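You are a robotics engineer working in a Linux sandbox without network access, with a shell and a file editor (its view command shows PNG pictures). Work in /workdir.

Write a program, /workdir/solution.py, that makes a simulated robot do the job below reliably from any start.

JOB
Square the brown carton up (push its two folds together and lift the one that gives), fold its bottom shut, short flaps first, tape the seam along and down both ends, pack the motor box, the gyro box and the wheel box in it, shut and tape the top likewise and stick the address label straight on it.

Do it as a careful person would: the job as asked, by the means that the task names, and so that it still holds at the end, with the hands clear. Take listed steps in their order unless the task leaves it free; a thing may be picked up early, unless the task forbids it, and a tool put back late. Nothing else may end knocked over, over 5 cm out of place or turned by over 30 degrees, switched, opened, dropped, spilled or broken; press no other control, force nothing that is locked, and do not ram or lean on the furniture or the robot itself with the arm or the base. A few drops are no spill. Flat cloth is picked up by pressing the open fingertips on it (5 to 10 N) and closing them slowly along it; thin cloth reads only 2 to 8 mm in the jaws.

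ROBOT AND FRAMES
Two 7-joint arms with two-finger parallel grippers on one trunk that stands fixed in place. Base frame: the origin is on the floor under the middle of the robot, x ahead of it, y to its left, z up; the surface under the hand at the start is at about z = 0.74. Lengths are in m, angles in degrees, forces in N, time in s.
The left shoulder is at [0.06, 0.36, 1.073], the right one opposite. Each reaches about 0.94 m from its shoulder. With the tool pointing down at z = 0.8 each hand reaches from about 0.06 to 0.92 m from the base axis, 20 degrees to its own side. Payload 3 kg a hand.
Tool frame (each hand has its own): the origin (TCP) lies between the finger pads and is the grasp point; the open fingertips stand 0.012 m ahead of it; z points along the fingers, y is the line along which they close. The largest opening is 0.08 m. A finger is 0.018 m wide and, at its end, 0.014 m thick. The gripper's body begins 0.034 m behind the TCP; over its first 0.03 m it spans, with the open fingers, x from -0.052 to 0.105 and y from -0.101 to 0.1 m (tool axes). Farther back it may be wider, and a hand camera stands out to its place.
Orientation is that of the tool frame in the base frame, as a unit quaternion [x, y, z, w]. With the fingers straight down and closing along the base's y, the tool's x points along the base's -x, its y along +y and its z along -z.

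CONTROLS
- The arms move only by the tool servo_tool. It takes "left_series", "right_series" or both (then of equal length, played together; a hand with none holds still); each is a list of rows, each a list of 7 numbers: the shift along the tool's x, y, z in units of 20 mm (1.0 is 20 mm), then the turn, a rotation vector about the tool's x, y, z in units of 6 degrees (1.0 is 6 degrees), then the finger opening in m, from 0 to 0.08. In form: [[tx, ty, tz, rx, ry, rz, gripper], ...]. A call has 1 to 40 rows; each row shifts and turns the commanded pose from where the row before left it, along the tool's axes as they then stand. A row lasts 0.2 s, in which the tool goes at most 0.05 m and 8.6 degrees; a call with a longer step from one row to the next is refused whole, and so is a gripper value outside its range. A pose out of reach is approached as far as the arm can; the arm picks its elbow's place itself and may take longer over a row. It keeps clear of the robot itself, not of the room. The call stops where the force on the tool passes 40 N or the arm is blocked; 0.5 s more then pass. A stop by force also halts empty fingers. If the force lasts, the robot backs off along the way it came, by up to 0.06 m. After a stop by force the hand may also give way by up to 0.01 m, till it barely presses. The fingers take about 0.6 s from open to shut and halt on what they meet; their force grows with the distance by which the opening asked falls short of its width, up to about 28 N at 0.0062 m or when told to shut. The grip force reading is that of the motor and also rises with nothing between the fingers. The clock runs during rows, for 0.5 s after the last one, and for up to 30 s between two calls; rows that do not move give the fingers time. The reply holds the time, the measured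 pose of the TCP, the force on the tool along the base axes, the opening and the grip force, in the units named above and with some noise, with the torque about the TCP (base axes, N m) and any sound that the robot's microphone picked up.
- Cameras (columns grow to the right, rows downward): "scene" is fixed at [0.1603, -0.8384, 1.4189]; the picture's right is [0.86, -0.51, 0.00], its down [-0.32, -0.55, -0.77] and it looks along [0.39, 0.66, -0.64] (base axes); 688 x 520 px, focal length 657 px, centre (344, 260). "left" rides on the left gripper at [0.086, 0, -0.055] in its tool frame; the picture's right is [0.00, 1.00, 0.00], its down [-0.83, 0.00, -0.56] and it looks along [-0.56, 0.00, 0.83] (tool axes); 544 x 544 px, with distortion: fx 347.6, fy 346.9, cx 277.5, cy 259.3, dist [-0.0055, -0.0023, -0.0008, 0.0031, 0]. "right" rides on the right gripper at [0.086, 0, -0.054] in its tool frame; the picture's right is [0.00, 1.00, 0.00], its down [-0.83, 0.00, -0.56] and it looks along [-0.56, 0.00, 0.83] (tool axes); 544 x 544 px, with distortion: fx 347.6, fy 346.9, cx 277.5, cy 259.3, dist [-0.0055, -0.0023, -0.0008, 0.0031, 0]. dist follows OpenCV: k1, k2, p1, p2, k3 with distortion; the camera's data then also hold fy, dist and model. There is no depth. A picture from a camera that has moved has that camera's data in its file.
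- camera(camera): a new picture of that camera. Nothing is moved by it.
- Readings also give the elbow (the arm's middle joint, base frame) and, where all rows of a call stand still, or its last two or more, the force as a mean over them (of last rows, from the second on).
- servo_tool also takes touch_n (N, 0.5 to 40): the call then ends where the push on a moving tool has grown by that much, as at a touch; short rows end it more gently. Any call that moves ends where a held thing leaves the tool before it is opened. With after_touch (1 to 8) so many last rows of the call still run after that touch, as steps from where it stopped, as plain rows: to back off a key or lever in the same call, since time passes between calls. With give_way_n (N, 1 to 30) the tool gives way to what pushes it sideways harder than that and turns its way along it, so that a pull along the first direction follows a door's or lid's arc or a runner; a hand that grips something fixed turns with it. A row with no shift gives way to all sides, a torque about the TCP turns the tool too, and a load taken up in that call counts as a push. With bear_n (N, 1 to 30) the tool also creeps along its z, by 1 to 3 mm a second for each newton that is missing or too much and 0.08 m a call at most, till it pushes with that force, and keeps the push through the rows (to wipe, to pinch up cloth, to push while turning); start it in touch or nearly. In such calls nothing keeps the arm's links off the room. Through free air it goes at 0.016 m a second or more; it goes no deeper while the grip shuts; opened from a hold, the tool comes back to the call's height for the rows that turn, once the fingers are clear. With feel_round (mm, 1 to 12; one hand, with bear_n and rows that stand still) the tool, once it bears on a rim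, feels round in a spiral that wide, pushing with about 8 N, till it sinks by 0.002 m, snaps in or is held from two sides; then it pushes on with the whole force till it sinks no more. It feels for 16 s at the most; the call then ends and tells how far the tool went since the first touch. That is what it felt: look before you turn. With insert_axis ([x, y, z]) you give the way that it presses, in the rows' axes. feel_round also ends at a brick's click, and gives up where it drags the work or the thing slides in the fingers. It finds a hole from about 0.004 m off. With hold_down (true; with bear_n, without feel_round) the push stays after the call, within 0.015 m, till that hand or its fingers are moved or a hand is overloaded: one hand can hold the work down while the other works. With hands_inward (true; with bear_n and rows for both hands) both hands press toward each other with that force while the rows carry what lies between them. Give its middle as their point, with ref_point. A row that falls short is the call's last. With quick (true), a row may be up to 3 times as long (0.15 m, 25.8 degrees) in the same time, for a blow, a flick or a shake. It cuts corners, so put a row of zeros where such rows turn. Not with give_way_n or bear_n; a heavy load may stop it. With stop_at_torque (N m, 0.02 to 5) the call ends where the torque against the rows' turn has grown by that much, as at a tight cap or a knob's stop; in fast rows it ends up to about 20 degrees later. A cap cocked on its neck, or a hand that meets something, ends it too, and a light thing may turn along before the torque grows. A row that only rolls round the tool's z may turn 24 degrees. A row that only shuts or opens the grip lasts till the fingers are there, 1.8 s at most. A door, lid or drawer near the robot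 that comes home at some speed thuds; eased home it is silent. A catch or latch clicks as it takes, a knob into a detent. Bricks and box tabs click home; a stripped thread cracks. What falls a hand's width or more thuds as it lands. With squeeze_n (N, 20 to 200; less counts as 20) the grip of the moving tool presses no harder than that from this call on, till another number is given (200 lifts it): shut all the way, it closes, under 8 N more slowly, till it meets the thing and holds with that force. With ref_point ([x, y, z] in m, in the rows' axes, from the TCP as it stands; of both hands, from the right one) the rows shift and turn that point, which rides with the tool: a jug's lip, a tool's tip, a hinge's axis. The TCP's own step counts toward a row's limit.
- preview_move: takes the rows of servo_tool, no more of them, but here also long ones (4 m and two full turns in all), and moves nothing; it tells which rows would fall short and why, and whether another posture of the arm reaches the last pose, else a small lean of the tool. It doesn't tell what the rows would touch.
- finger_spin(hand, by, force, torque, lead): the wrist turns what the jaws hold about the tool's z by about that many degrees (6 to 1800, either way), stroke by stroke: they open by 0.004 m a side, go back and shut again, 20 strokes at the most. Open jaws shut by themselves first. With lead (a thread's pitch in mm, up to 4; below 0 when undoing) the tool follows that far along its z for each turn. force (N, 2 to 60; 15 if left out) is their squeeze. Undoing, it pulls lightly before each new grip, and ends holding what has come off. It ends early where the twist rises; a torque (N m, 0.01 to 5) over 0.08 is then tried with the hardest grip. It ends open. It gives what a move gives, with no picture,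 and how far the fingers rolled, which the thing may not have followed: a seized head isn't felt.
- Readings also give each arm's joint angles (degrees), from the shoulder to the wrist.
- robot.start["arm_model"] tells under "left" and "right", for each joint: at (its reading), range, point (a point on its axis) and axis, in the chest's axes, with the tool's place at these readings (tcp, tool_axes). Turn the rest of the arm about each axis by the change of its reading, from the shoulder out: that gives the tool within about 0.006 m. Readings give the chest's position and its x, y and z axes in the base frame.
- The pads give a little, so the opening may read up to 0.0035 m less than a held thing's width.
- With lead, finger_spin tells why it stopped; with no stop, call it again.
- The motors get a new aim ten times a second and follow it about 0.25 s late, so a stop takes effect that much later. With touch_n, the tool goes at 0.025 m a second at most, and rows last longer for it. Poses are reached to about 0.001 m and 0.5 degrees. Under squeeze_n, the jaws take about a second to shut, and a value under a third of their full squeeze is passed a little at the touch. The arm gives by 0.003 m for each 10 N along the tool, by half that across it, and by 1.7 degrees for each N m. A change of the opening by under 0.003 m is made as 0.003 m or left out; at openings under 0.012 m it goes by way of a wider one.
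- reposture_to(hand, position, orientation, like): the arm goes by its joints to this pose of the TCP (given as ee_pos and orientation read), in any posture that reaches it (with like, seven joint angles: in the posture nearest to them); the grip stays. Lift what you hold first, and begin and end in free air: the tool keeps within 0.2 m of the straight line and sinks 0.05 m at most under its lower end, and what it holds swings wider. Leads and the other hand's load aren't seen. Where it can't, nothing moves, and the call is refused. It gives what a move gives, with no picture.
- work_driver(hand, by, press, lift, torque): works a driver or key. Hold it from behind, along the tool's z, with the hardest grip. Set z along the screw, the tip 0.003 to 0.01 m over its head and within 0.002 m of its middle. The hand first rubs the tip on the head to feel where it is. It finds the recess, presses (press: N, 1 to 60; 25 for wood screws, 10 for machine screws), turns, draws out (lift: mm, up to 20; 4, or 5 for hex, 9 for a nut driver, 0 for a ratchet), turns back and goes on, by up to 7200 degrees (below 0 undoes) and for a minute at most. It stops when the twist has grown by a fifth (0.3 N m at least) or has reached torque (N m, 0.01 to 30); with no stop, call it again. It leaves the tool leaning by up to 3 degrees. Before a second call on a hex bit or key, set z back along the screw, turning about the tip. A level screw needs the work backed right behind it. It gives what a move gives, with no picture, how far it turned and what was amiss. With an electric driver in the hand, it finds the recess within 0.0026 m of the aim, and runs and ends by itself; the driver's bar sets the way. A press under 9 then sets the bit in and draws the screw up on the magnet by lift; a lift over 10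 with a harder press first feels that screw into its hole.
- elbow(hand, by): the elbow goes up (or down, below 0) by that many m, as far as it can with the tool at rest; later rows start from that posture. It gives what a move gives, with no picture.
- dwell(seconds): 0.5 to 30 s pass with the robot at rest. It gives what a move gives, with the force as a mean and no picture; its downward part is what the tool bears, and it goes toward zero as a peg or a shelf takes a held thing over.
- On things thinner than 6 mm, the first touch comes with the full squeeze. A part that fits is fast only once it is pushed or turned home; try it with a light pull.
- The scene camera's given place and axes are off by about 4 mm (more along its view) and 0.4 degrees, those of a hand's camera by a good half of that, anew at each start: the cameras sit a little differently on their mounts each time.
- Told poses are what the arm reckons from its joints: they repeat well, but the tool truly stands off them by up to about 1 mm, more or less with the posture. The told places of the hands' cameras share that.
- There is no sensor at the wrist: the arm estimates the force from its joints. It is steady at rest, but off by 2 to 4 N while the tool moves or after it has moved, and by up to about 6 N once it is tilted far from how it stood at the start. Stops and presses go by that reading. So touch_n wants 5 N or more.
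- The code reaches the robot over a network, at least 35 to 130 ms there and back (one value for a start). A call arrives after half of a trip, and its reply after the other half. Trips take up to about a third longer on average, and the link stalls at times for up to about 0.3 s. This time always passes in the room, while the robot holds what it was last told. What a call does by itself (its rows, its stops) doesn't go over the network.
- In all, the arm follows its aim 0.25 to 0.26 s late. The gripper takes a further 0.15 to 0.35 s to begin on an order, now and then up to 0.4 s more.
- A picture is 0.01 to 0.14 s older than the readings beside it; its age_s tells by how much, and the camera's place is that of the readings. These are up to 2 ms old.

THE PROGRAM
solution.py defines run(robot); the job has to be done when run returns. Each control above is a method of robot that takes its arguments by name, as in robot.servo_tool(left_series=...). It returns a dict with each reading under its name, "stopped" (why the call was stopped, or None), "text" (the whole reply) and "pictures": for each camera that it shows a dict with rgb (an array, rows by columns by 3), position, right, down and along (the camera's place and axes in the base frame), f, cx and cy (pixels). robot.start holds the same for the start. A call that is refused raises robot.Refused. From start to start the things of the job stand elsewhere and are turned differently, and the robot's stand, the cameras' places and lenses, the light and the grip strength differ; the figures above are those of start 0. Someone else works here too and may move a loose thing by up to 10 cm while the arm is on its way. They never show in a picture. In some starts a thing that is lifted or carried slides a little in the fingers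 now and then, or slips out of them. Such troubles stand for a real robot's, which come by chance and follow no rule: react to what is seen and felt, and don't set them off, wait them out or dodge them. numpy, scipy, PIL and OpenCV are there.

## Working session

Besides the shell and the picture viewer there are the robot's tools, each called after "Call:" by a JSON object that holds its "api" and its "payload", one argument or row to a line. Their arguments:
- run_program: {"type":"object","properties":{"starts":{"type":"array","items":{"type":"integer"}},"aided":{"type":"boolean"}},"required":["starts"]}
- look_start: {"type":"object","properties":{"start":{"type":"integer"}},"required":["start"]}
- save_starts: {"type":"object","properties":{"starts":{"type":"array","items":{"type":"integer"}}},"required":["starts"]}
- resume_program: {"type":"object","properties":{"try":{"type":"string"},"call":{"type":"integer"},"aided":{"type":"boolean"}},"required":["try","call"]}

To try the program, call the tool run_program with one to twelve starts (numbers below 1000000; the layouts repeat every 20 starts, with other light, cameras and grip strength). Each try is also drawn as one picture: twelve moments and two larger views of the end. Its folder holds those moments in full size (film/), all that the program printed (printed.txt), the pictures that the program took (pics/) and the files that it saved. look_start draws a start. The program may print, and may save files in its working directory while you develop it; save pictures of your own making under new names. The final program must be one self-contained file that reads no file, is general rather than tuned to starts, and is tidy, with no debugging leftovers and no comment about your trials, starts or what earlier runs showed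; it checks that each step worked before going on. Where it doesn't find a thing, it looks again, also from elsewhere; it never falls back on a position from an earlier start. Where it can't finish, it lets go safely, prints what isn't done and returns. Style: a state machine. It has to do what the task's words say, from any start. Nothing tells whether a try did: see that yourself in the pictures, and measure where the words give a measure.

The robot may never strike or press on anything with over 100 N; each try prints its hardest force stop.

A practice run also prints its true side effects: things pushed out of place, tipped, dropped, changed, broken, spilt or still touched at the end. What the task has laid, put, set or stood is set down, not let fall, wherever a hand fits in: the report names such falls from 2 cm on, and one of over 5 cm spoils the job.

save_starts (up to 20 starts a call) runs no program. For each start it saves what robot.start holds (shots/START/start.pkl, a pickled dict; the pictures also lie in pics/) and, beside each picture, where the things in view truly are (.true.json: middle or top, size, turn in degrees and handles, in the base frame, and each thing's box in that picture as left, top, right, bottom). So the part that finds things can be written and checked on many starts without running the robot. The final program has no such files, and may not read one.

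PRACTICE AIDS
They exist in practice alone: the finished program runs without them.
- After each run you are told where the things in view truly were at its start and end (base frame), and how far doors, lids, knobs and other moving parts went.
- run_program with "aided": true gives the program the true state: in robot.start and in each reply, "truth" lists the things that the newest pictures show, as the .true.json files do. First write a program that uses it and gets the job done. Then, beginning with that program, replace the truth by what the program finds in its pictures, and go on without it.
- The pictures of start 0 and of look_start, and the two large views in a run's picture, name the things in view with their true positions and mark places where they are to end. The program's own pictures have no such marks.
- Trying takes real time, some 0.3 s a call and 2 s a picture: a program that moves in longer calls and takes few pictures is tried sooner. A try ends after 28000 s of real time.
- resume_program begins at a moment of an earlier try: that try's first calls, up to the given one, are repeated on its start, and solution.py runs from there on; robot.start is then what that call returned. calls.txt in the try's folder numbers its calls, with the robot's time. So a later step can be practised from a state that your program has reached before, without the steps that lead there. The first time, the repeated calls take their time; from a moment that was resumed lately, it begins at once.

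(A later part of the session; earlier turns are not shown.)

```bash
cd /workdir; cat > dev/tails.sh <<'E'
#!/bin/bash
# usage: tails.sh run n
for D in /workdir/runs/$1*; do echo "#### $(basename $D)"; grep -Ev '^ +(File|\^|~|try|return|raise|self.move|state)|^$|^FAIL' $D/log.txt | sed 's/(the readings are.*//' | tail -${2:-8} | cut -c1-190; done
E
chmod +x dev/tails.sh; dev/tails.sh 055 12; grep -h STOP runs/055*/log.txt | cut -c1-100
```

```text
#### 055_start20
   31 carton at 0.442 -0.275 100 err   0.2  -1.0  -0.1 q0.97
== square_up call 32 t=55
   STOP 38 stopped in row 14 (left hand): the force on the tool passed its limit at 40 N 
== place_tube call 50 t=119
   53 tube at 0.440 -0.242 -80 err  -0.2   2.0  -0.3 shear 0.9 (0.9) q0.96
   STOP 60 stopped in row 2 (left hand): the force on the tool passed its limit at 49 N 
    self.work(goal, [tube_hold(-0.003)], step=0.004)
<run_path>.Trouble: a move was stopped: stopped in row 2 (left hand): the force on the tool passed its limit at 49 N
  63 t=143  l[0.491 -0.166 0.891] F[-1 2 6] g30.0 j4=108| r[0.455 -0.381 0.888] F[-3 -3 5] g30.6 j4=154|  btf=5.8 lw=87.4 | C [0.424, -0.263, 0.743] yaw -81.0 tilt 1
      l [ 33  32  17 108  18  29 -66] elbow [0.24 0.21 1.3 ]
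      r [-14  -4   7 154  37  36  60] elbow [ 0.12 -0.37  1.39]
end 63 142.8
#### 055_start21
== square_up call 41 t=69
== place_tube call 56 t=114
   59 tube at 0.442 -0.234 -37 err  -0.7  -3.0   0.0 shear 0.3 (0.5) q0.97
   70 tube at 0.456 -0.249 -119 err  -0.7  -4.1 -84.2 shear -3.4 (3.3) q0.78
== stand_up call 71 t=149
   NOTE 75 ['right hand out of reach, approached as far as the arm can: row 14 (row 14: joint 4 at its end (1 is at the shoulder); short by 0.007 m and 7.0 degrees)']
    self.arms.travel({hand: frame @ pose for hand, pose in beat.items()}, **options)
<run_path>.Trouble: a pose was out of reach
  78 t=162  l[0.512 -0.118 1.040] F[0 -1 0] g30.0 j4=114| r[0.391 -0.377 1.048] F[1 0 -3] g30.0 j4=174|  bbf=12.7 btf=18.7 lw=86.7 | C [0.455, -0.244, 0.742] yaw -35.0 tilt 0
      l [ 30  20   2 114  94  70  -9] elbow [0.22 0.26 1.34]
      r [-57 -51  26 174  88  84 -15] elbow [-0.02 -0.17  1.33]
end 78 161.9
#### 055_start22
   21 carton at 0.462 -0.152 80 err  -0.4  -0.8   0.1 q0.98
== square_up call 22 t=33
   STOP 30 stopped in row 4 (left hand): the force on the tool passed its limit at 40 N 
== place_tube call 38 t=80
   41 tube at 0.474 -0.110 -100 err  -2.4   0.3  -0.5 shear 2.9 (3.4) q0.95
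   STOP 47 stopped in row 19 (right hand): the force on the tool passed its limit at 42 N 
    self.arms.move({hand: [frame @ pose for frame in frames] for hand, pose in beat.items()}, **options)
<run_path>.Trouble: a move was stopped: stopped in row 19 (right hand): the force on the tool passed its limit at 42 N
  50 t=104  l[0.464 -0.023 0.867] F[1 -0 1] g29.9 j4=133| r[0.480 -0.241 0.896] F[2 0 3] g29.8 j4=149|  lw=85.5 | C [0.446, -0.14, 0.742] yaw -88.0 tilt 0
      l [ 37  18   7 133  38  18 -77] elbow [0.19 0.25 1.35]
      r [ -8   0  21 149  37  33  67] elbow [ 0.14 -0.34  1.39]
end 50 104.3
#### 055_start23
== place_flat call 36 t=62
   38 carton at 0.482 -0.242 138 err  -1.0  -0.2  -0.5 q0.98
== square_up call 39 t=68
== place_tube call 54 t=114
   57 tube at 0.451 -0.209 -43 err  -1.9   1.0   0.2 shear 4.1 (4.4) q0.96
   STOP 64 stopped in row 2 (right hand): the force on the tool passed its limit at 48 N 
    self.work(goal, [tube_hold(-0.003)], step=0.004)
<run_path>.Trouble: a move was stopped: stopped in row 2 (right hand): the force on the tool passed its limit at 48 N
  67 t=140  l[0.484 -0.102 0.863] F[1 0 -1] g30.1 j4=120| r[0.481 -0.323 0.895] F[-0 -1 4] g30.4 j4=150|  lw=83.6 | C [0.426, -0.222, 0.742] yaw -94.0 tilt 0
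      l [ 15  31  31 120   1  20 -52] elbow [0.26 0.26 1.31]
      r [ -7  -2   8 150  35  36  64] elbow [ 0.13 -0.36  1.39]
end 67 139.7
#### 055_start24
== place_flat call 36 t=61
   38 carton at 0.594 -0.144 143 err  -4.2  -2.0   0.0 q0.98
== square_up call 39 t=66
== place_tube call 54 t=111
   57 tube at 0.567 -0.121 -37 err   1.4  -1.3  -0.2 shear 0.8 (1.2) q0.97
   STOP 62 stopped in row 29 (left hand): the force on the tool passed its limit at 50 N 
    self.arms.move({hand: [frame @ pose for frame in frames] for hand, pose in beat.items()}, **options)
<run_path>.Trouble: a move was stopped: stopped in row 29 (left hand): the force on the tool passed its limit at 50 N
  65 t=134  l[0.569 -0.014 0.893] F[2 2 7] g30.0 j4=118| r[0.558 -0.230 0.890] F[4 -1 1] g30.2 j4=136|  bbf=5.1 btf=6.6 lw=86.2 | C [0.588, -0.109, 0.742] yaw -35.0 tilt 0
      l [ -8  32  43 118  -7  28 -58] elbow [0.29 0.34 1.31]
      r [  2  11   9 136  34  33  74] elbow [ 0.2  -0.34  1.37]
end 65 134.4
#### 055_start29
== place_flat call 29 t=48
   31 carton at 0.428 -0.104 76 err   1.7  -0.7  -0.3 q0.97
== square_up call 32 t=52
== place_tube call 47 t=99
   50 tube at 0.441 -0.067 -104 err  -1.6   2.0  -0.1 shear 1.2 (1.3) q0.96
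   STOP 56 stopped in row 20 (left hand): the force on the tool passed its limit at 53 N 
    self.arms.move({hand: [frame @ pose for frame in frames] for hand, pose in beat.items()}, **options)
<run_path>.Trouble: a move was stopped: stopped in row 20 (left hand): the force on the tool passed its limit at 53 N
  59 t=124  l[0.475 -0.005 0.896] F[-1 0 6] g30.2 j4=133| r[0.466 -0.218 0.893] F[0 0 -2] g30.0 j4=152|  lw=87.6 | C [0.441, -0.079, 0.742] yaw -101.0 tilt 0
      l [ 46  14  -6 133  42  27 -87] elbow [0.17 0.26 1.36]
      r [-10  -2  28 152  42  30  72] elbow [ 0.13 -0.33  1.39]
end 59 124.2
   STOP 38 stopped in row 14 (left hand): the force on the tool passed its limit at 40 N (the readin
   STOP 60 stopped in row 2 (left hand): the force on the tool passed its limit at 49 N (the reading
   STOP 30 stopped in row 4 (left hand): the force on the tool passed its limit at 40 N (the reading
   STOP 47 stopped in row 19 (right hand): the force on the tool passed its limit at 42 N (the readi
   STOP 64 stopped in row 2 (right hand): the force on the tool passed its limit at 48 N (the readin
   STOP 62 stopped in row 29 (left hand): the force on the tool passed its limit at 50 N (the readin
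   STOP 56 stopped in row 20 (left hand): the force on the tool passed its limit at 53 N (the readin
```

```bash
cd /workdir; wc -l src/*.py dev/*.py; cat src/a_base.py src/b_arms.py src/c_moves.py
```

```text
   137 src/a_base.py
   148 src/b_arms.py
   194 src/c_moves.py
   319 src/d_eyes.py
   266 src/e_room.py
   469 src/f_job.py
   120 dev/base1.py
    15 dev/ctruth.py
    10 dev/data.py
    17 dev/dry.py
    21 dev/e1.py
    70 dev/e10.py
    90 dev/e11.py
   114 dev/e12.py
   136 dev/e13.py
   138 dev/e14.py
   132 dev/e15.py
    21 dev/e16.py
    28 dev/e2.py
    32 dev/e3.py
    29 dev/e4.py
    22 dev/e5.py
    38 dev/e6.py
    23 dev/e7.py
    13 dev/e8.py
    17 dev/e9.py
    19 dev/env.py
     0 dev/extra.py
    74 dev/harness.py
    56 dev/kin.py
     9 dev/lay.py
   145 dev/lib0.py
    14 dev/maps.py
    14 dev/mont.py
    12 dev/scene.py
    46 dev/truth.py
    39 dev/vis.py
    25 dev/x1.py
    40 dev/x2.py
    42 dev/x3.py
    20 dev/x4.py
    15 dev/x5.py
  3189 total
"""Square, shut, tape, pack, close and label a carton with two arms."""

import math
from typing import NamedTuple

import cv2
import numpy as np
from scipy.optimize import least_squares, minimize
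from scipy.spatial.transform import Rotation

# ---------------------------------------------------------------- geometry

X, Y, Z = np.eye(3)
ORIGIN = np.zeros(3)


def vec(*values):
    return np.array(values, float)


def unit(v):
    return v / np.linalg.norm(v)


def sin(degrees):
    return math.sin(math.radians(degrees))


def cos(degrees):
    return math.cos(math.radians(degrees))


def wrap(degrees, period=360):
    """The equal angle nearest to zero."""
    return (degrees + period / 2) % period - period / 2


def heading(v):
    return math.degrees(math.atan2(v[1], v[0]))


def span(start, stop, step):
    """Values after start, up to stop, at most step apart."""
    count = max(1, math.ceil(abs(stop - start) / step - 1e-9))
    return np.linspace(start, stop, count + 1)[1:]


def turned(axis, degrees):
    return cv2.Rodrigues(axis * math.radians(degrees))[0]


def axes(z, x):
    """The orientation with that z axis and its x axis nearest to x."""
    z = unit(z)
    x = unit(x - z * (x @ z))
    return np.column_stack([x, np.cross(z, x), z])


class Pose(NamedTuple):
    p: np.ndarray
    R: np.ndarray

    def __call__(self, points):
        return self.p + np.asarray(points) @ self.R.T

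    def __matmul__(self, other):
        return Pose(self(other.p), self.R @ other.R)

    def inverse(self):
        return Pose(-self.p @ self.R, self.R.T)

    def shifted(self, shift):
        return Pose(self.p + shift, self.R)

    def blend(self, other, share):
        turn = Rotation.from_matrix(self.R.T @ other.R).as_rotvec()
        return Pose(self.p + share * (other.p - self.p), self.R @ cv2.Rodrigues(share * turn)[0])

    def angle_to(self, other):
        return math.degrees(math.acos(np.clip((np.trace(self.R.T @ other.R) - 1) / 2, -1, 1)))

    @property
    def yaw(self):
        return heading(self.R[:, 0])


def place(x, y, z, yaw=0.0):
    return Pose(vec(x, y, z), turned(Z, yaw))


def twist(axis, degrees):
    return Pose(ORIGIN, turned(axis, degrees))


def circle(radius, count=48):
    return np.array([vec(radius * cos(angle), radius * sin(angle), 0) for angle in np.arange(count) * 360 / count])


def put(own, point, R):
    """The pose with orientation R whose own point lies at point."""
    return Pose(point - R @ own, R)


# ---------------------------------------------------------------- the things

TABLE = 0.74

# The carton's frame lies in the middle of its walls, x along the seam, z toward the end in work.
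LENGTH, WIDTH = 0.095, 0.0675  # half of the inside
BOARD = 0.0035
FLAP = 0.067
SHORT_HINGE, LONG_HINGE, LID = 0.0415, 0.0455, 0.0465
ON_SIDE, ON_FLAPS, ON_BOTTOM = TABLE + 0.071, TABLE + 0.113, TABLE + LID  # heights of that middle
FLAT_LENGTH, FLAT_WIDTH = LENGTH + WIDTH, 0.1115

BOXES = {"motor box": vec(0.068, 0.048, 0.036), "gyro box": vec(0.060, 0.042, 0.026),
         "wheel box": vec(0.086, 0.045, 0.030)}

# The gun's frame lies where its handle is gripped, x toward the roller, y toward the roll.
GUN_HEIGHT = TABLE + 0.029
ROLLER = vec(0.194, -0.033, 0)
ROLL, ROLL_RADIUS = vec(0.0875, 0.0265, 0), 0.055
TAIL = 0.052  # of tape down each end

LEAFLET_LEAN = 36


class Trouble(Exception):
    """A step did not go as it should."""


class Unseen(Trouble):
    """A thing was not found in the pictures."""

    def __str__(self):
        return f"the {self.args[0]} was not found"


# ---------------------------------------------------------------- the arms

HANDS = LEFT, RIGHT = "left", "right"
SIDE = {LEFT: 1, RIGHT: -1}
SHOULDER = {hand: vec(0.06, 0.36 * SIDE[hand], 1.073) for hand in HANDS}
DOWN = axes(-Z, -X)
WRIST_MIDDLE = -45
CLEAR_HEIGHT = 1.04
PARK = {LEFT: Pose(vec(0.44, 0.24, 1.08), DOWN), RIGHT: Pose(vec(0.46, -0.42, 1.08), DOWN)}
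PARK_JOINTS = {LEFT: [18, -25, 0, 145, 0, 60, 18], RIGHT: [-9, -24, 0, 144, 0, 60, -9]}


def lean_and_spin(R):
    """Splits an orientation into a lean from the vertical and a spin from DOWN."""
    axis = np.cross(-Z, R[:, 2])
    size = np.linalg.norm(axis)
    lean = axis / size * math.atan2(size, -R[2, 2]) if size > 1e-9 else ORIGIN
    return lean, heading(-cv2.Rodrigues(-lean)[0] @ R[:, 0])


def wrist_angle(hand, pose, near=WRIST_MIDDLE):
    """About what the last joint reads at that pose, and the spin that goes with it."""
    bearing = heading(pose.p - SHOULDER[hand])
    angle = near + wrap(SIDE[hand] * (lean_and_spin(pose.R)[1] - bearing) - near)
    return angle, bearing + SIDE[hand] * angle


def within_reach(hand, pose):
    """That pose, drawn toward the shoulder if the arm would be stretched."""
    arm = pose(-0.23 * Z) - SHOULDER[hand]
    excess = math.hypot(*arm[:2]) - math.sqrt(0.76 ** 2 - arm[2] ** 2)
    return pose.shifted(-max(excess, 0) * unit(arm * (X + Y)))


class Arms:
    """Moves the hands through poses given in the base frame."""

    def __init__(self, robot):
        self.robot = robot
        self.reading = robot.start
        self.aim = {hand: self.pose(hand) for hand in HANDS}
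        self.opening = {hand: float(np.clip(self.gap(hand), 0, 0.08)) for hand in HANDS}
        self.heard = ""

    def pose(self, hand):
        turn = Rotation.from_quat(self.reading[hand + "_orientation"])
        return Pose(vec(*self.reading[hand + "_ee_pos"]), turn.as_matrix())

    def gap(self, hand):
        return self.reading[hand + "_finger_gap"]

    def force(self, hand):
        return vec(*self.reading[hand + "_ft_force"])

    def take(self, reading):
        self.reading = reading
        self.heard += " ".join(str(value) for key, value in reading.items() if "heard" in key)

    def dwell(self, seconds):
        self.take(self.robot.dwell(seconds=seconds))

    def settle(self, hands=HANDS):
        """Takes the measured poses for the commanded ones."""
        for hand in hands:
            self.aim[hand] = self.pose(hand)

    def rows(self, hand, poses):
        rows, last = [], self.aim[hand]
        for pose in poses:
            step = last.inverse() @ pose
            turn = Rotation.from_matrix(step.R).as_rotvec(degrees=True)
            rows.append([*map(float, step.p / 0.02), *map(float, turn / 6), self.opening[hand]])
            last = pose
        return rows

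    def play(self, paths, **options):
        """One row for each pose. Tells whether a touch that was asked for ended it."""
        count = len(next(iter(paths.values())))
        for first in range(0, count, 40):
            part = {hand: path[first:first + 40] for hand, path in paths.items()}
            series = {hand + "_series": self.rows(hand, path) for hand, path in part.items()}
            self.take(self.robot.servo_tool(**series, **options))
            self.aim.update({hand: path[-1] for hand, path in part.items()})
            stopped = self.reading["stopped"]
            if stopped and "touch_n" in options and "changed by" in stopped:
                self.settle(paths)
                return True
            if stopped:
                self.settle()
                raise Trouble("a move was stopped: " + stopped.split(";")[0].split(" (the")[0])
            if "out of reach" in self.reading["text"]:
                self.settle(paths)
                raise Trouble("a pose was out of reach")
        return False

    def move(self, ways, opening=None, step=0.04, turn=8, **options):
        """Straight lines from pose to pose; with two hands, their poses are reached together."""
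        if opening is not None:
            self.opening.update({hand: float(opening) for hand in ways})
        paths = {hand: [] for hand in ways}
        now = {hand: self.aim[hand] for hand in ways}
        for goals in zip(*ways.values()):
            goals = dict(zip(ways, goals))
            size = max(max(np.linalg.norm(goal.p - now[hand].p) / step, goal.angle_to(now[hand]) / turn)
                       for hand, goal in goals.items())
            for hand, goal in goals.items():
                paths[hand] += [now[hand].blend(goal, share) for share in span(0, 1, 1 / max(size, 1))]
            now = goals
        return self.play(paths, **options)

    def shift(self, hands, by, **options):
        return self.move({hand: [self.aim[hand].shifted(by)] for hand in hands}, **options)

    def grip(self, hand, opening, **options):
        self.move({hand: [self.aim[hand]]}, opening=opening, **options)

    def flight(self, hand, goal, height):
        """Up, over and down, turning the way that the wrist allows."""
        start = self.aim[hand]
        spins = (wrist_angle(hand, start, self.reading[hand + "_joint angles"][6])[1],
                 wrist_angle(hand, goal)[1])
        leans = lean_and_spin(start.R)[0], lean_and_spin(goal.R)[0]
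        ends = [pose.shifted(Z * max(0, height - pose.p[2])) for pose in (start, goal)]
        size = max(np.linalg.norm(ends[1].p - ends[0].p) / 0.045,
                   math.hypot(spins[1] - spins[0], math.degrees(np.linalg.norm(leans[1] - leans[0]))) / 7.5)
        over = [Pose(ends[0].p + share * (ends[1].p - ends[0].p),
                     cv2.Rodrigues(leans[0] + share * (leans[1] - leans[0]))[0]
                     @ turned(Z, spins[0] + share * (spins[1] - spins[0])) @ DOWN)
                for share in span(0, 1, 1 / max(size, 1))]
        return [ends[0]], over, [goal]

    def travel(self, goals, opening=None, height=CLEAR_HEIGHT):
        """Takes hands through free air, keeping above that height on the way."""
        ways = {hand: [] for hand in goals}
        for legs in zip(*(self.flight(hand, goal, height) for hand, goal in goals.items())):
            count = max(map(len, legs))
            for hand, leg in zip(goals, legs):
                ways[hand] += leg + leg[-1:] * (count - len(leg))
        self.move(ways, opening=opening, step=0.048, turn=8.4)

    def park(self, hands=HANDS):
        """Takes the hands out of the way, and elbows that have wandered back to their usual places."""
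        self.travel({hand: PARK[hand] for hand in hands})
        for hand in hands:
            if np.abs(vec(*self.reading[hand + "_joint angles"]) - PARK_JOINTS[hand]).max() > 15:
                self.take(self.robot.reposture_to(hand=hand, position=PARK[hand].p.tolist(), like=PARK_JOINTS[hand],
                                                  orientation=Rotation.from_matrix(DOWN).as_quat().tolist()))

# ---------------------------------------------------------------- where the hands go
# Each function gives hand poses in the frame of the thing that is worked on.

NEAR_EDGE, FAR_EDGE = vec(0.009, 0, 0.012), vec(-0.009, 0, 0.012)  # of the fingertips, as from the camera
GUN_GRIP = Pose(ORIGIN, np.diag([-1.0, 1, -1]))
CLAMP_OPENING, SHORT_OPENING = 0.03, 0.055
GRASP_SLACK = 0.02  # by which the jaws are wider than a box
FAR_LEAN = 15  # of the gun at the carton's far end


def leaning(push, degrees, camera):
    """Fingers down and tipped toward push; camera tells the side on which the camera rides."""
    return axes(push * sin(degrees) - Z * cos(degrees), camera)


def at(frame, beats):
    """Turns a list of {hand: pose in that frame} into {hand: list of poses in the base frame}."""
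    return {hand: [frame @ beat[hand] for beat in beats] for hand in beats[0]}


def backstop(rise=0.0):
    """The left fingertips behind the flat carton's left fold."""
    return put(FAR_EDGE, vec(-FLAT_LENGTH - 0.0075, 0, rise), leaning(X, 5, -X))


def at_fold(x, z):
    """The right fingertips at the flat carton's right fold."""
    return put(NEAR_EDGE, vec(x, 0, z), leaning(-X, 20, -X))


def at_both_folds():
    return {LEFT: backstop(0.007), RIGHT: at_fold(FLAT_LENGTH + 0.01, 0.0082)}


def opening_arc(angle):
    """Where the right fold is led while the walls stand at that angle, and how the backstop rises.

    Past the ride angle the left wall leans on the left hand's body, and the carton slides away from it.
    """
    ride, arm = 49.7, 0.0625
    leaned = np.clip(angle, ride, 98)
    x = 0.138 + 2 * WIDTH * (cos(angle) - 1) + np.interp(angle, (10, 30), (0, 0.008)) + arm * (cos(ride) - cos(leaned))
    z = 0.0082 + 2 * WIDTH * (sin(angle) - 0.035) - np.interp(angle, (50, 60), (0, 0.002))
    return x, z, arm * (sin(leaned) - sin(ride))


def tube_hold(gap, rise=0.0):
    """Both hands from above on the end walls of the squared tube, which lies with its top flaps toward y.

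    The left hand bears lower than the right, so that the squeeze works against the tube's wish to fold flat.
    """
    reach = LENGTH + BOARD + gap
    return {LEFT: put(FAR_EDGE, vec(-reach, 0, 0.034 + rise), leaning(X, 20, -X)),
            RIGHT: put(NEAR_EDGE, vec(reach, 0, 0.05 + rise), leaning(-X, 20, -X))}


def tube_clamp(gap):
    """Both hands from the sides on the tube's end walls, rolled so that they can tip it a quarter turn."""
    down = Y * sin(55) - Z * cos(55)
    return {hand: put(NEAR_EDGE, vec(0, -0.018, 0.038) - inward * (LENGTH + BOARD + gap),
                      axes(inward * cos(18) + down * sin(18), inward))
            for hand, inward in ((LEFT, X), (RIGHT, -X))}


def flap_pinch(rise=0.0):
    """The right hand astride the upright right long flap."""
    return Pose(vec(0, -WIDTH - BOARD / 2, LONG_HINGE + FLAP - 0.016 + rise), DOWN)



def on_short_flaps(inside, height):
    """Each hand astride an end wall, its inner fingertip that far inside and above the hinge."""
    beat = {}
    for hand, inward in ((LEFT, X), (RIGHT, -X)):
        R = leaning(inward, 18, SIDE[hand] * Y) @ turned(Y, -18)
        finger = vec(0, math.copysign(SHORT_OPENING / 2, R[:, 1] @ inward), 0.012)
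        beat[hand] = put(finger, inward * (inside - LENGTH) + Z * (SHORT_HINGE + height), R)
    return beat


def on_long_flaps(angle, rise=0.0):
    """The fingertips on the outside of the long flaps, folded in by that angle."""
    beat = {}
    for hand in HANDS:
        inward = -SIDE[hand] * Y
        R = leaning(inward, 22, -inward)
        along, face = inward * sin(angle) + Z * cos(angle), Z * sin(angle) - inward * cos(angle)
        reach = FLAP * along + 0.019 * R[:, 2] if angle < -22 else 0.048 * along
        point = -inward * WIDTH + Z * (LONG_HINGE + rise) + reach + BOARD * face - SIDE[hand] * 0.02 * X
        beat[hand] = put(FAR_EDGE, point, R)
    return beat


def in_long_flaps(angle, rise=0.0):
    """The fingertips on the inside of the long flaps, folded in by that angle."""
    beat = {}
    for hand in HANDS:
        inward = -SIDE[hand] * Y
        point = (-inward * WIDTH + Z * (LONG_HINGE + rise) - SIDE[hand] * 0.02 * X
                 + 0.05 * (inward * sin(angle) + Z * cos(angle)))
        beat[hand] = put(NEAR_EDGE, point, leaning(inward, 20, -inward))
    return beat


def on_both_short_flaps(rise):
    """The left fingertips on both short flaps, out of the right long flap's sweep."""
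    return put(NEAR_EDGE, vec(0, 0.04, SHORT_HINGE + rise), leaning(-Y, 12, Y))


def box_grip(size, rise=0.0):
    """A hand on the box's upper rim, a little toward the end at which its camera rides."""
    return Pose(vec(-0.014, 0, size[2] / 2 + 0.003 + rise), DOWN)


def in_carton(end, height):
    """A hand between the short flaps, toward that end (1 is far, -1 near), its camera toward the other."""
    return Pose(vec(0.029 * end, 0, height), axes(-Z, -end * X))


def across_seam(rise):
    """The left fingertips on both long flaps, near the robot's end, the wrist away from the right arm."""
    push = vec(cos(50), -sin(50), 0)
    return put(NEAR_EDGE, vec(-0.06, 0, LID + rise), leaning(push, 30, -push))


def beside_seam(rise):
    """The left fingertips on the left edge of the lid, out of the gun's way."""
    return put(NEAR_EDGE, vec(-0.01, 0.058, LID + rise), leaning(-Y, 30, Y))


def gun_at(x, z, lean):
    """The gun with its roller there, running toward the robot, its handle leaning back by that angle."""
    nose, roll = -Z * cos(lean) - X * sin(lean), X * cos(lean) - Z * sin(lean)
    return put(ROLLER, vec(x, 0, z), np.column_stack([nose, roll, np.cross(nose, roll)]))


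def gun_way(*stations):
    """Poses of the gun through stations of (x, z, lean), close enough to keep the roller on its line."""
    poses = []
    for start, stop in zip(stations, stations[1:]):
        start, stop = vec(*start), vec(*stop)
        size = max(math.hypot(*(stop - start)[:2]) / 0.007, abs(stop[2] - start[2]) / 3, 1)
        poses += [gun_at(*(start + share * (stop - start))) for share in span(0, 1, 1 / size)]
    return poses


def side_clamp(lean, gap):
    """Both hands on the long walls of the carton standing upright, leaning from above by that angle.

    With a lean below 0 they lean from below, and the fingertips' other edge bears.
    """
    beat = {}
    for hand in HANDS:
        inward = -SIDE[hand] * Y
        R = axes(inward * cos(lean) - Z * sin(lean), Z)
        edge, height = (NEAR_EDGE, 0.022) if lean >= 0 else (FAR_EDGE, 0.004)
        beat[hand] = put(edge, height * Z - inward * (WIDTH + BOARD + gap), R)
    return beat


CAMERA = Pose(vec(0.086, 0, -0.055), Rotation.from_matrix(
    np.column_stack([Y, vec(-0.828, 0, -0.561), vec(-0.561, 0, 0.828)])).as_matrix())


def viewpoint(target, bearing, elevation, distance):
    """The hand whose camera sees the target from that bearing, clear of its own fingers."""
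    back = vec(cos(bearing), sin(bearing), 0)
    eye = target + distance * (back * cos(elevation) + Z * sin(elevation))
    along = -back * cos(elevation - 8) - Z * sin(elevation - 8)
    return Pose(eye, axes(along, np.cross(back, Z))) @ CAMERA.inverse()



def on_label(x, z, pitch):
    """The left hand holding the label by the end from which the frame's x runs."""
    return Pose(vec(x, 0, z), axes(X * cos(pitch) - Z * sin(pitch), Y))


def label_press(x, z, lean=0):
    """The right fingertips side by side on the label, leaning away from the left hand."""
    return put(NEAR_EDGE if lean else 0.012 * Z, vec(x, 0, z), leaning(-X, lean, X))


def above(point, attempt=0):
    """A viewpoint over that point of the table; each further attempt looks from elsewhere."""
    bearing, elevation = ((180, 76), (150, 68), (210, 68))[attempt % 3]
    return viewpoint(vec(np.clip(point[0], 0.42, 0.7), point[1], TABLE), bearing, elevation, 0.42)


def around(pose, attempt=0):
    """Viewpoints for both hands, across opposite corners of the carton."""
    bearing = 65 + wrap(pose.yaw - 15, 90) + (0, -18, 18)[attempt % 3]
    return {hand: viewpoint(pose.p, bearing - 180 * (hand == RIGHT), 48, 0.33 + 0.03 * (attempt > 0)) for hand in HANDS}
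```

```bash
cd /workdir; cat src/d_eyes.py
```

```text
# ---------------------------------------------------------------- seeing

def ramp(value, low, high):
    """0 at low, 1 at high."""
    return np.clip((value - low) / (high - low), 0, 1)


def corners(low, high):
    return np.stack(np.meshgrid(*zip(low, high)), -1).reshape(-1, 3)


def closed(image, size):
    return cv2.morphologyEx(image, cv2.MORPH_CLOSE, cv2.getStructuringElement(cv2.MORPH_ELLIPSE, (size, size)))


# How well a pixel's redness, yellowness and brightness suit a colour.
COLOURS = {
    "card": lambda r, y, b: ramp(r, 0.04, 0.11) * ramp(y, 0.07, 0.15) * ramp(r, 0.5, 0.42) * np.maximum(ramp(y, 0.52, 0.44), ramp(b, -0.8, -0.65)),
    "red": lambda r, y, b: ramp(r - np.maximum(y, 0), 0.15, 0.3),
    "motor box": lambda r, y, b: ramp(-r - y, 0.15, 0.27),
    "gyro box": lambda r, y, b: ramp(y - r, 0.12, 0.28) * ramp(r, -0.02, -0.1),
    "wheel box": lambda r, y, b: np.maximum(ramp(r, 0.42, 0.5), ramp(r - y / 2, 0.09, 0.15)) * ramp(y, -0.02, 0.03),
    "dark": lambda r, y, b: ramp(b, -0.4, -0.6) * ramp(np.abs(r + 0.04), 0.16, 0.1) * ramp(np.abs(y + 0.05), 0.2, 0.13),
    "white": lambda r, y, b: ramp(b, -0.55, -0.35) * ramp(np.hypot(r, y), 0.2, 0.1),
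    "tape": lambda r, y, b: ramp(r, 0.24, 0.3),
}


class View:
    """A hand camera's picture, with its colours taken relative to the white table."""

    def __init__(self, picture, hand, opening):
        self.hand = hand
        self.eye = Pose(vec(*picture["position"]), np.column_stack([picture[axis] for axis in ("right", "down", "along")]))
        self.focal, self.centre = vec(picture["f"], picture.get("fy", picture["f"])), vec(picture["cx"], picture["cy"])
        self.dist = vec(*picture.get("dist", [0] * 5))
        rgb = np.asarray(picture["rgb"], np.float32)
        self.rgb = rgb
        light = np.log(cv2.GaussianBlur(rgb, (0, 0), 0.8) + 8)
        red, yellow, bright = light[..., 0] - light[..., 1], light[..., 1] - light[..., 2], light[..., 1]
        pale = (np.abs(red - 0.05) < 0.14) & (np.abs(yellow - 0.1) < 0.17) & (bright > np.percentile(bright, 97) - 0.5)
        white = pale & (rgb.max(2) < 250)
        if white.sum() < 2000:
            white = bright >= np.percentile(bright, 90)
        self.red, self.yellow = red - np.median(red[white]), yellow - np.median(yellow[white])
        self.bright = bright - np.median(bright[pale | white])
        self.free = np.ones(bright.shape, np.uint8)
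        finger = corners((-0.013, opening / 2 - 0.003, -0.034), (0.014, opening / 2 + 0.03, 0.016))
        for part in (finger, finger * vec(1, -1, 1), corners((-0.02, -0.1, -0.04), (0.023, 0.1, -0.033))):
            cv2.fillConvexPoly(self.free, cv2.convexHull(self.pixels(hand(part)).astype(np.int32)), 0)
        self.maps = {}

    def correct(self, mount_error):
        self.eye = Pose(self.eye(mount_error), self.eye.R)
        return self

    def votes(self, colour):
        """1 where that colour shows, -1 where it doesn't, 0 behind the fingers."""
        if colour not in self.maps:
            match = COLOURS[colour](self.red, self.yellow, self.bright).astype(np.float32)
            if colour in BOXES:
                match = closed(match, 2 * int(3.2 / (self.eye.p[2] - TABLE)) + 1)
            self.maps[colour] = (2 * match - 1) * self.free
        return self.maps[colour]

    def pixels(self, points):
        local = (points - self.eye.p) @ self.eye.R
        xy = local[..., :2] / np.maximum(local[..., 2:], 0.01)
        k1, k2, p1, p2, _ = self.dist
        r2 = np.minimum((xy ** 2).sum(-1, keepdims=True), 2)
        tangential = vec(p2, p1)
        return (xy * (1 + k1 * r2 + k2 * r2 ** 2 + 2 * (xy @ tangential)[..., None]) + r2 * tangential) * self.focal + self.centre

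    def sample(self, image, points):
        """The image's values at those points; nan where they aren't seen."""
        pixels = self.pixels(points).astype(np.float32)
        rows = pixels.reshape(-1, pixels.shape[-2], 2)
        image = np.where(self.free, image, np.float32("nan"))
        return cv2.remap(image, rows, None, cv2.INTER_LINEAR, borderValue=math.nan).reshape(pixels.shape[:-1])

    def count(self, colour, parts):
        """The sum of the votes within the outline of those convex parts, and the outline's area."""
        outlines = [self.pixels(part) for part in parts]
        points, size = np.vstack(outlines), self.free.shape[::-1]
        low, high = (np.clip(corner, 0, size).astype(int) for corner in (points.min(0), points.max(0) + 2))
        if (high <= low).any():
            return 0.0, 0
        mask = np.zeros((high - low)[::-1], np.uint8)
        for outline in outlines:
            cv2.fillConvexPoly(mask, cv2.convexHull((16 * (outline - low)).astype(np.int32)), 1, shift=4)
        area = cv2.countNonZero(mask)
        return cv2.mean(self.votes(colour)[low[1]:high[1], low[0]:high[0]], mask)[0] * area, area


PADS = np.array([[0.002, -0.0445, 0.0004], [0.002, 0.0445, 0.0004]])  # the middles of the dark pads, with the jaws wide open


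def find_mount_error(views):
    """How far a camera sits from its told place, in its own axes, by where its views show the pads."""
    view, brightest = views[0], np.max([view.bright for view in views], 0)
    pads, seen = view.hand(PADS), []
    for corner in np.maximum(view.pixels(pads).astype(int) - 75, 0):
        window = brightest[corner[1]:corner[1] + 150, corner[0]:corner[0] + 150]
        dark = cv2.morphologyEx((window < np.percentile(window, 8) + 0.5).astype(np.uint8), cv2.MORPH_OPEN, np.ones((7, 7)))
        _, _, stats, middles = cv2.connectedComponentsWithStats(dark)
        seen.append(corner + middles[1 + stats[1:, cv2.CC_STAT_AREA].argmax()])
    error = least_squares(lambda shift: (view.pixels(pads - view.eye.R @ shift) - seen).ravel(), ORIGIN, x_scale=0.001).x
    return error if np.linalg.norm(error) < 0.012 else ORIGIN


def mosaic(views, image, xs, ys, z):
    """Each view's image on a level plane: rows along x, columns along y."""
    points = np.stack(np.meshgrid(xs, ys, [z], indexing="ij"), -1)[:, :, 0]
    return np.array([view.sample(image(view), points) for view in views])


def mean_seen(images):
    seen = np.isfinite(images)
    return np.where(seen, images, 0).sum(0) / np.maximum(seen.sum(0), 1)


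def spots(views, colour, z, radius, xs, ys, count=3):
    """Where, within those ranges, most of a disc at that height has the colour."""
    step = 0.004
    xs, ys = np.arange(*xs, step), np.arange(*ys, step)
    image = mean_seen(mosaic(views, lambda view: view.votes(colour) + 1, xs, ys, z)).astype(np.float32)
    size = 2 * round(radius / step) + 1
    image = cv2.filter2D(image, -1, cv2.getStructuringElement(cv2.MORPH_ELLIPSE, (size, size)).astype(np.float32), borderType=cv2.BORDER_CONSTANT)
    found, least = [], image.max() / 2
    while len(found) < count and image.max() > least:
        i, j = np.unravel_index(image.argmax(), image.shape)
        found.append(vec(xs[i], ys[j], 0))
        cv2.circle(image, (int(j), int(i)), size, 0, -1)
    return found


def agreement(views, layers):
    """The votes for a model, given as layers of (colour, weight, convex parts), and the most that there could be."""
    counts = [(weight * votes, max(weight, 0) * area) for colour, weight, parts in layers for view in views
              for votes, area in [view.count(colour, parts)]]
    return np.sum(counts, 0)


def fit(views, model, guesses, steps):
    """The model's values that suit the views best, and how well they do (1 at best)."""
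    loss = lambda values: -agreement(views, model(*values))[0]
    values = vec(*min(guesses, key=loss))
    for scale in (1, 0.4, 0.12):
        simplex = values + scale * np.vstack([np.zeros(len(values)), np.diag(steps)])
        values = minimize(loss, values, method="Nelder-Mead", options=dict(initial_simplex=simplex, maxfev=22 * len(values))).x
    votes, most = agreement(views, model(*values))
    return values, votes / max(most, 1)


class Shape(NamedTuple):
    """How a rigid thing looks, in its own frame."""
    name: str
    height: float  # of its frame
    layers: list
    mark: np.ndarray  # the middle of a patch in the first layer's colour
    radius: float  # of that patch
    least: float  # agreement by which it counts as found
    period: int = 360


LABEL = corners((-0.045, -0.03, 0), (0.045, 0.03, 0))
LABEL_ON_FEEDER = place(-0.038, 0, 0)

FLAT = Shape("carton", TABLE, [("card", 1, [corners((-FLAT_LENGTH, -FLAT_WIDTH, 0.002), (FLAT_LENGTH, FLAT_WIDTH, 0.009))])],
             0.01 * Z, 0.12, 0.7, 180)
GUN = Shape("tape gun", GUN_HEIGHT,
            [("red", 1, [corners((-0.101, -0.011, -0.012), (0.025, 0.011, 0.014)), ROLL + circle(0.037, 24) + 0.029 * Z])],
            ROLL + 0.029 * Z, 0.037, 0.5)
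FEEDER = Shape("label feeder", TABLE + 0.075,
               [("dark", 1, [corners((-0.059, -0.06, -0.075), (0.059, 0.06, 0)), LABEL_ON_FEEDER(LABEL)]),
                ("dark", -2, [LABEL_ON_FEEDER(LABEL)])], -0.025 * Z, 0.06, 0.4)


def box_shape(name, floor=TABLE):
    half = BOXES[name] / 2
    return Shape(name, floor + half[2], [(name, 1, [corners(-half, half)])], half * Z, 0.03, 0.15, 180)


def fit_shape(views, shape, marks, yaws):
    """The pose of the thing, whose mark is near one of those points."""
    def pose(x, y, yaw):
        return put(shape.mark, vec(x, y, shape.height + shape.mark[2]), turned(Z, wrap(yaw)))

    def model(*values):
        frame = pose(*values)
        return [(colour, weight, [frame(part) for part in parts]) for colour, weight, parts in shape.layers]

    fits = [fit(views, model, [(*mark[:2], yaw) for yaw in yaws], (0.012, 0.012, 8)) for mark in marks]
    values, quality = max(fits, key=lambda fitted: agreement(views, model(*fitted[0]))[0], default=(ORIGIN, 0))
    QUAL[shape.name] = quality
    if quality < shape.least:
        raise Unseen(shape.name)
    return pose(*values)
QUAL={}


def find(views, shape, xs, ys):
    """The pose of the thing, wherever within those ranges it is."""
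    marks = spots(views, shape.layers[0][0], shape.height + shape.mark[2], shape.radius, xs, ys)
    return fit_shape(views, shape, marks, range(0, shape.period, 6))


def find_near(views, shape, pose, within=0.13):
    x, y, _ = pose(shape.mark)
    return find(views, shape, (x - within, x + within), (y - within, y + within))


def find_again(views, shape, pose):
    """The pose of the thing from close by; it has to be about where it was."""
    found = fit_shape(views, shape, [pose(shape.mark)], [pose.yaw])
    if np.linalg.norm((found.p - pose.p)[:2]) > 0.012 or found.angle_to(pose) > 10:
        raise Trouble(f"the {shape.name} has moved")
    return found


WORK_X, WORK_Y = (0.2, 0.9), (-0.55, 0.15)


def find_flat(views):
    """The flat carton, its x toward the fold that is farther from the slits in its upper layer."""
    flat = find(views, FLAT, WORK_X, WORK_Y)

    def slit(pose):
        points = np.stack(np.meshgrid(np.linspace(-0.04, -0.021, 20), np.r_[-0.1:-0.055:10j, 0.055:0.1:10j], [0.01]), -1)[:, :, 0]
        profiles = np.array([view.sample(view.bright, pose(points)) for view in views])
        return mean_seen((profiles.max(2) - profiles.min(2)).ravel())

    QUAL['slit']=sorted(float(slit(p)) for p in (flat, flat @ twist(Z, 180)))
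    return max((flat, flat @ twist(Z, 180)), key=slit) @ place(-0.003, 0, 0)


def find_table(views):
    """The x of the table's front edge and the y of its left edge."""
    def edge(values, profile):
        rise = cv2.filter2D(profile, -1, np.sign(np.arange(-3.0, 4))[:, None], borderType=cv2.BORDER_REPLICATE)
        if rise.max() < 1:
            raise Unseen("table's edge")
        return values[rise.argmax()]

    image = lambda xs, ys: mean_seen(mosaic(views, lambda view: (view.votes("white") + 1) / 2, xs, ys, TABLE))
    xs, ys = np.arange(0.2, 0.55, 0.003), np.arange(0.38, 0, -0.003)
    front = edge(xs, np.percentile(image(xs, np.arange(-0.45, 0.1, 0.01)), 80, axis=1))
    return front, edge(ys, np.percentile(image(front + np.arange(0.01, 0.15, 0.005), ys), 70, axis=0))


def find_leaflet(views, front):
    """The line of shadow at the foot of the leaflet that stands behind the work; its x runs across that line."""
    xs, ys = np.arange(0.36, 0.6, 0.002), np.arange(-0.12, 0.12, 0.008)
    points = np.stack(np.meshgrid(xs, ys, [0], indexing="ij"), -1)[:, :, 0]
    frames, strength = [place(front, -0.2, TABLE, yaw) for yaw in np.arange(-14, 14.1, 0.7)], []
    for frame in frames:
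        bright = np.array([view.sample(view.bright, frame(points)) for view in views])
        beside = np.minimum(np.roll(bright, 9, 1), np.roll(bright, -3, 1))
        strength.append(np.median(mean_seen(np.clip(beside - bright, 0, 0.2) * (beside > -0.5)), 1))
    strength = np.array(strength)[:, 9:-3]
    QUAL['leaf']=strength.max(0)
    strong = np.flatnonzero(strength.max(0) > max(0.03, 0.6 * strength.max()))
    if not strong.size:
        raise Unseen("leaflet")
    nearest = strength[:, :strong[0] + 6]
    row, column = np.unravel_index(nearest.argmax(), nearest.shape)
    return frames[row] @ place(xs[9 + column], 0, 0)


FLAPS = {"far": X, "near": -X, "left": Y, "right": -Y}  # each with the way that its wall faces


def carton_shape(depth, shear, flaps):
    """The four walls, down to that depth, and their flaps, folded in by those angles."""
    parts = []
    for outward, angle in zip(FLAPS.values(), flaps):
        half = vec(LENGTH + BOARD, WIDTH + BOARD, 0)
        hinge = outward * half + Z * (SHORT_HINGE if outward[0] else LONG_HINGE)
        side = np.cross(Z, outward) * half
        tip = hinge + FLAP * (Z * cos(angle) - outward * sin(angle))
        foot = outward * half - Z * depth
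        parts += [np.array([end + sign * width * side for end in (hinge, other) for sign in (-1, 1)])
                  for other, width in ((foot, 1), (tip, 0.96))]
    return [part + np.outer(part[:, 1], X) * sin(shear) for part in parts]


def find_tube(views, guess):
    """The squared carton lying on its side, and by how much its end walls lean."""
    def model(x, y, yaw, shear):
        frame = place(x, y, ON_SIDE, yaw) @ twist(X, 90)
        return [("card", 1, [frame(part) for part in carton_shape(FLAT_WIDTH, shear, [0] * 4)])]

    starts = [guess.p, *spots(views, "card", ON_SIDE, 0.1, WORK_X, WORK_Y, 1)]
    (x, y, yaw, shear), quality = fit(views, model, [(*start[:2], guess.yaw + by, 0) for start in starts for by in range(-30, 31, 10)], (0.01, 0.01, 5, 8))
    QUAL['tube'] = quality
    if quality < 0.5:
        raise Unseen("carton")
    return place(x, y, ON_SIDE, yaw), shear


def find_carton(views, guess, flaps):
    """The upright carton and its flaps' angles. Beyond about 35 degrees an angle shows only that it is that large."""
    z = guess.p[2]
    def model(x, y, yaw, shear, *angles):
        return [("card", 1, [place(x, y, z, yaw)(part) for part in carton_shape(z - TABLE, shear, np.clip(angles, -100, 90))])]

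    starts = [guess.p, *spots(views, "card", z, 0.08, WORK_X, WORK_Y, 1)]
    angles = list(flaps.values())
    values = [(*start[:2], guess.yaw + by) for start in starts for by in range(-30, 31, 10)]
    values, _ = fit(views, lambda *pose: model(*pose, 0, *angles), values, (0.01, 0.01, 5))
    for i in range(4):
        trials = [angles[:i] + [angle] + angles[i + 1:] for angle in (angles[i], *range(-70, 60, 10))]
        angles = max(trials, key=lambda trial: agreement(views, model(*values, 0, *trial))[0])
    values, quality = fit(views, model, [(*values, 0, *angles)], (0.004, 0.004, 2, 3, 8, 8, 8, 8))
    QUAL['carton'] = quality; QUAL['shear']=values[3]
    if quality < 0.5:
        raise Unseen("carton")
    return place(*values[:2], z, values[2]), dict(zip(FLAPS, np.clip(values[4:], -100, 90)))
```

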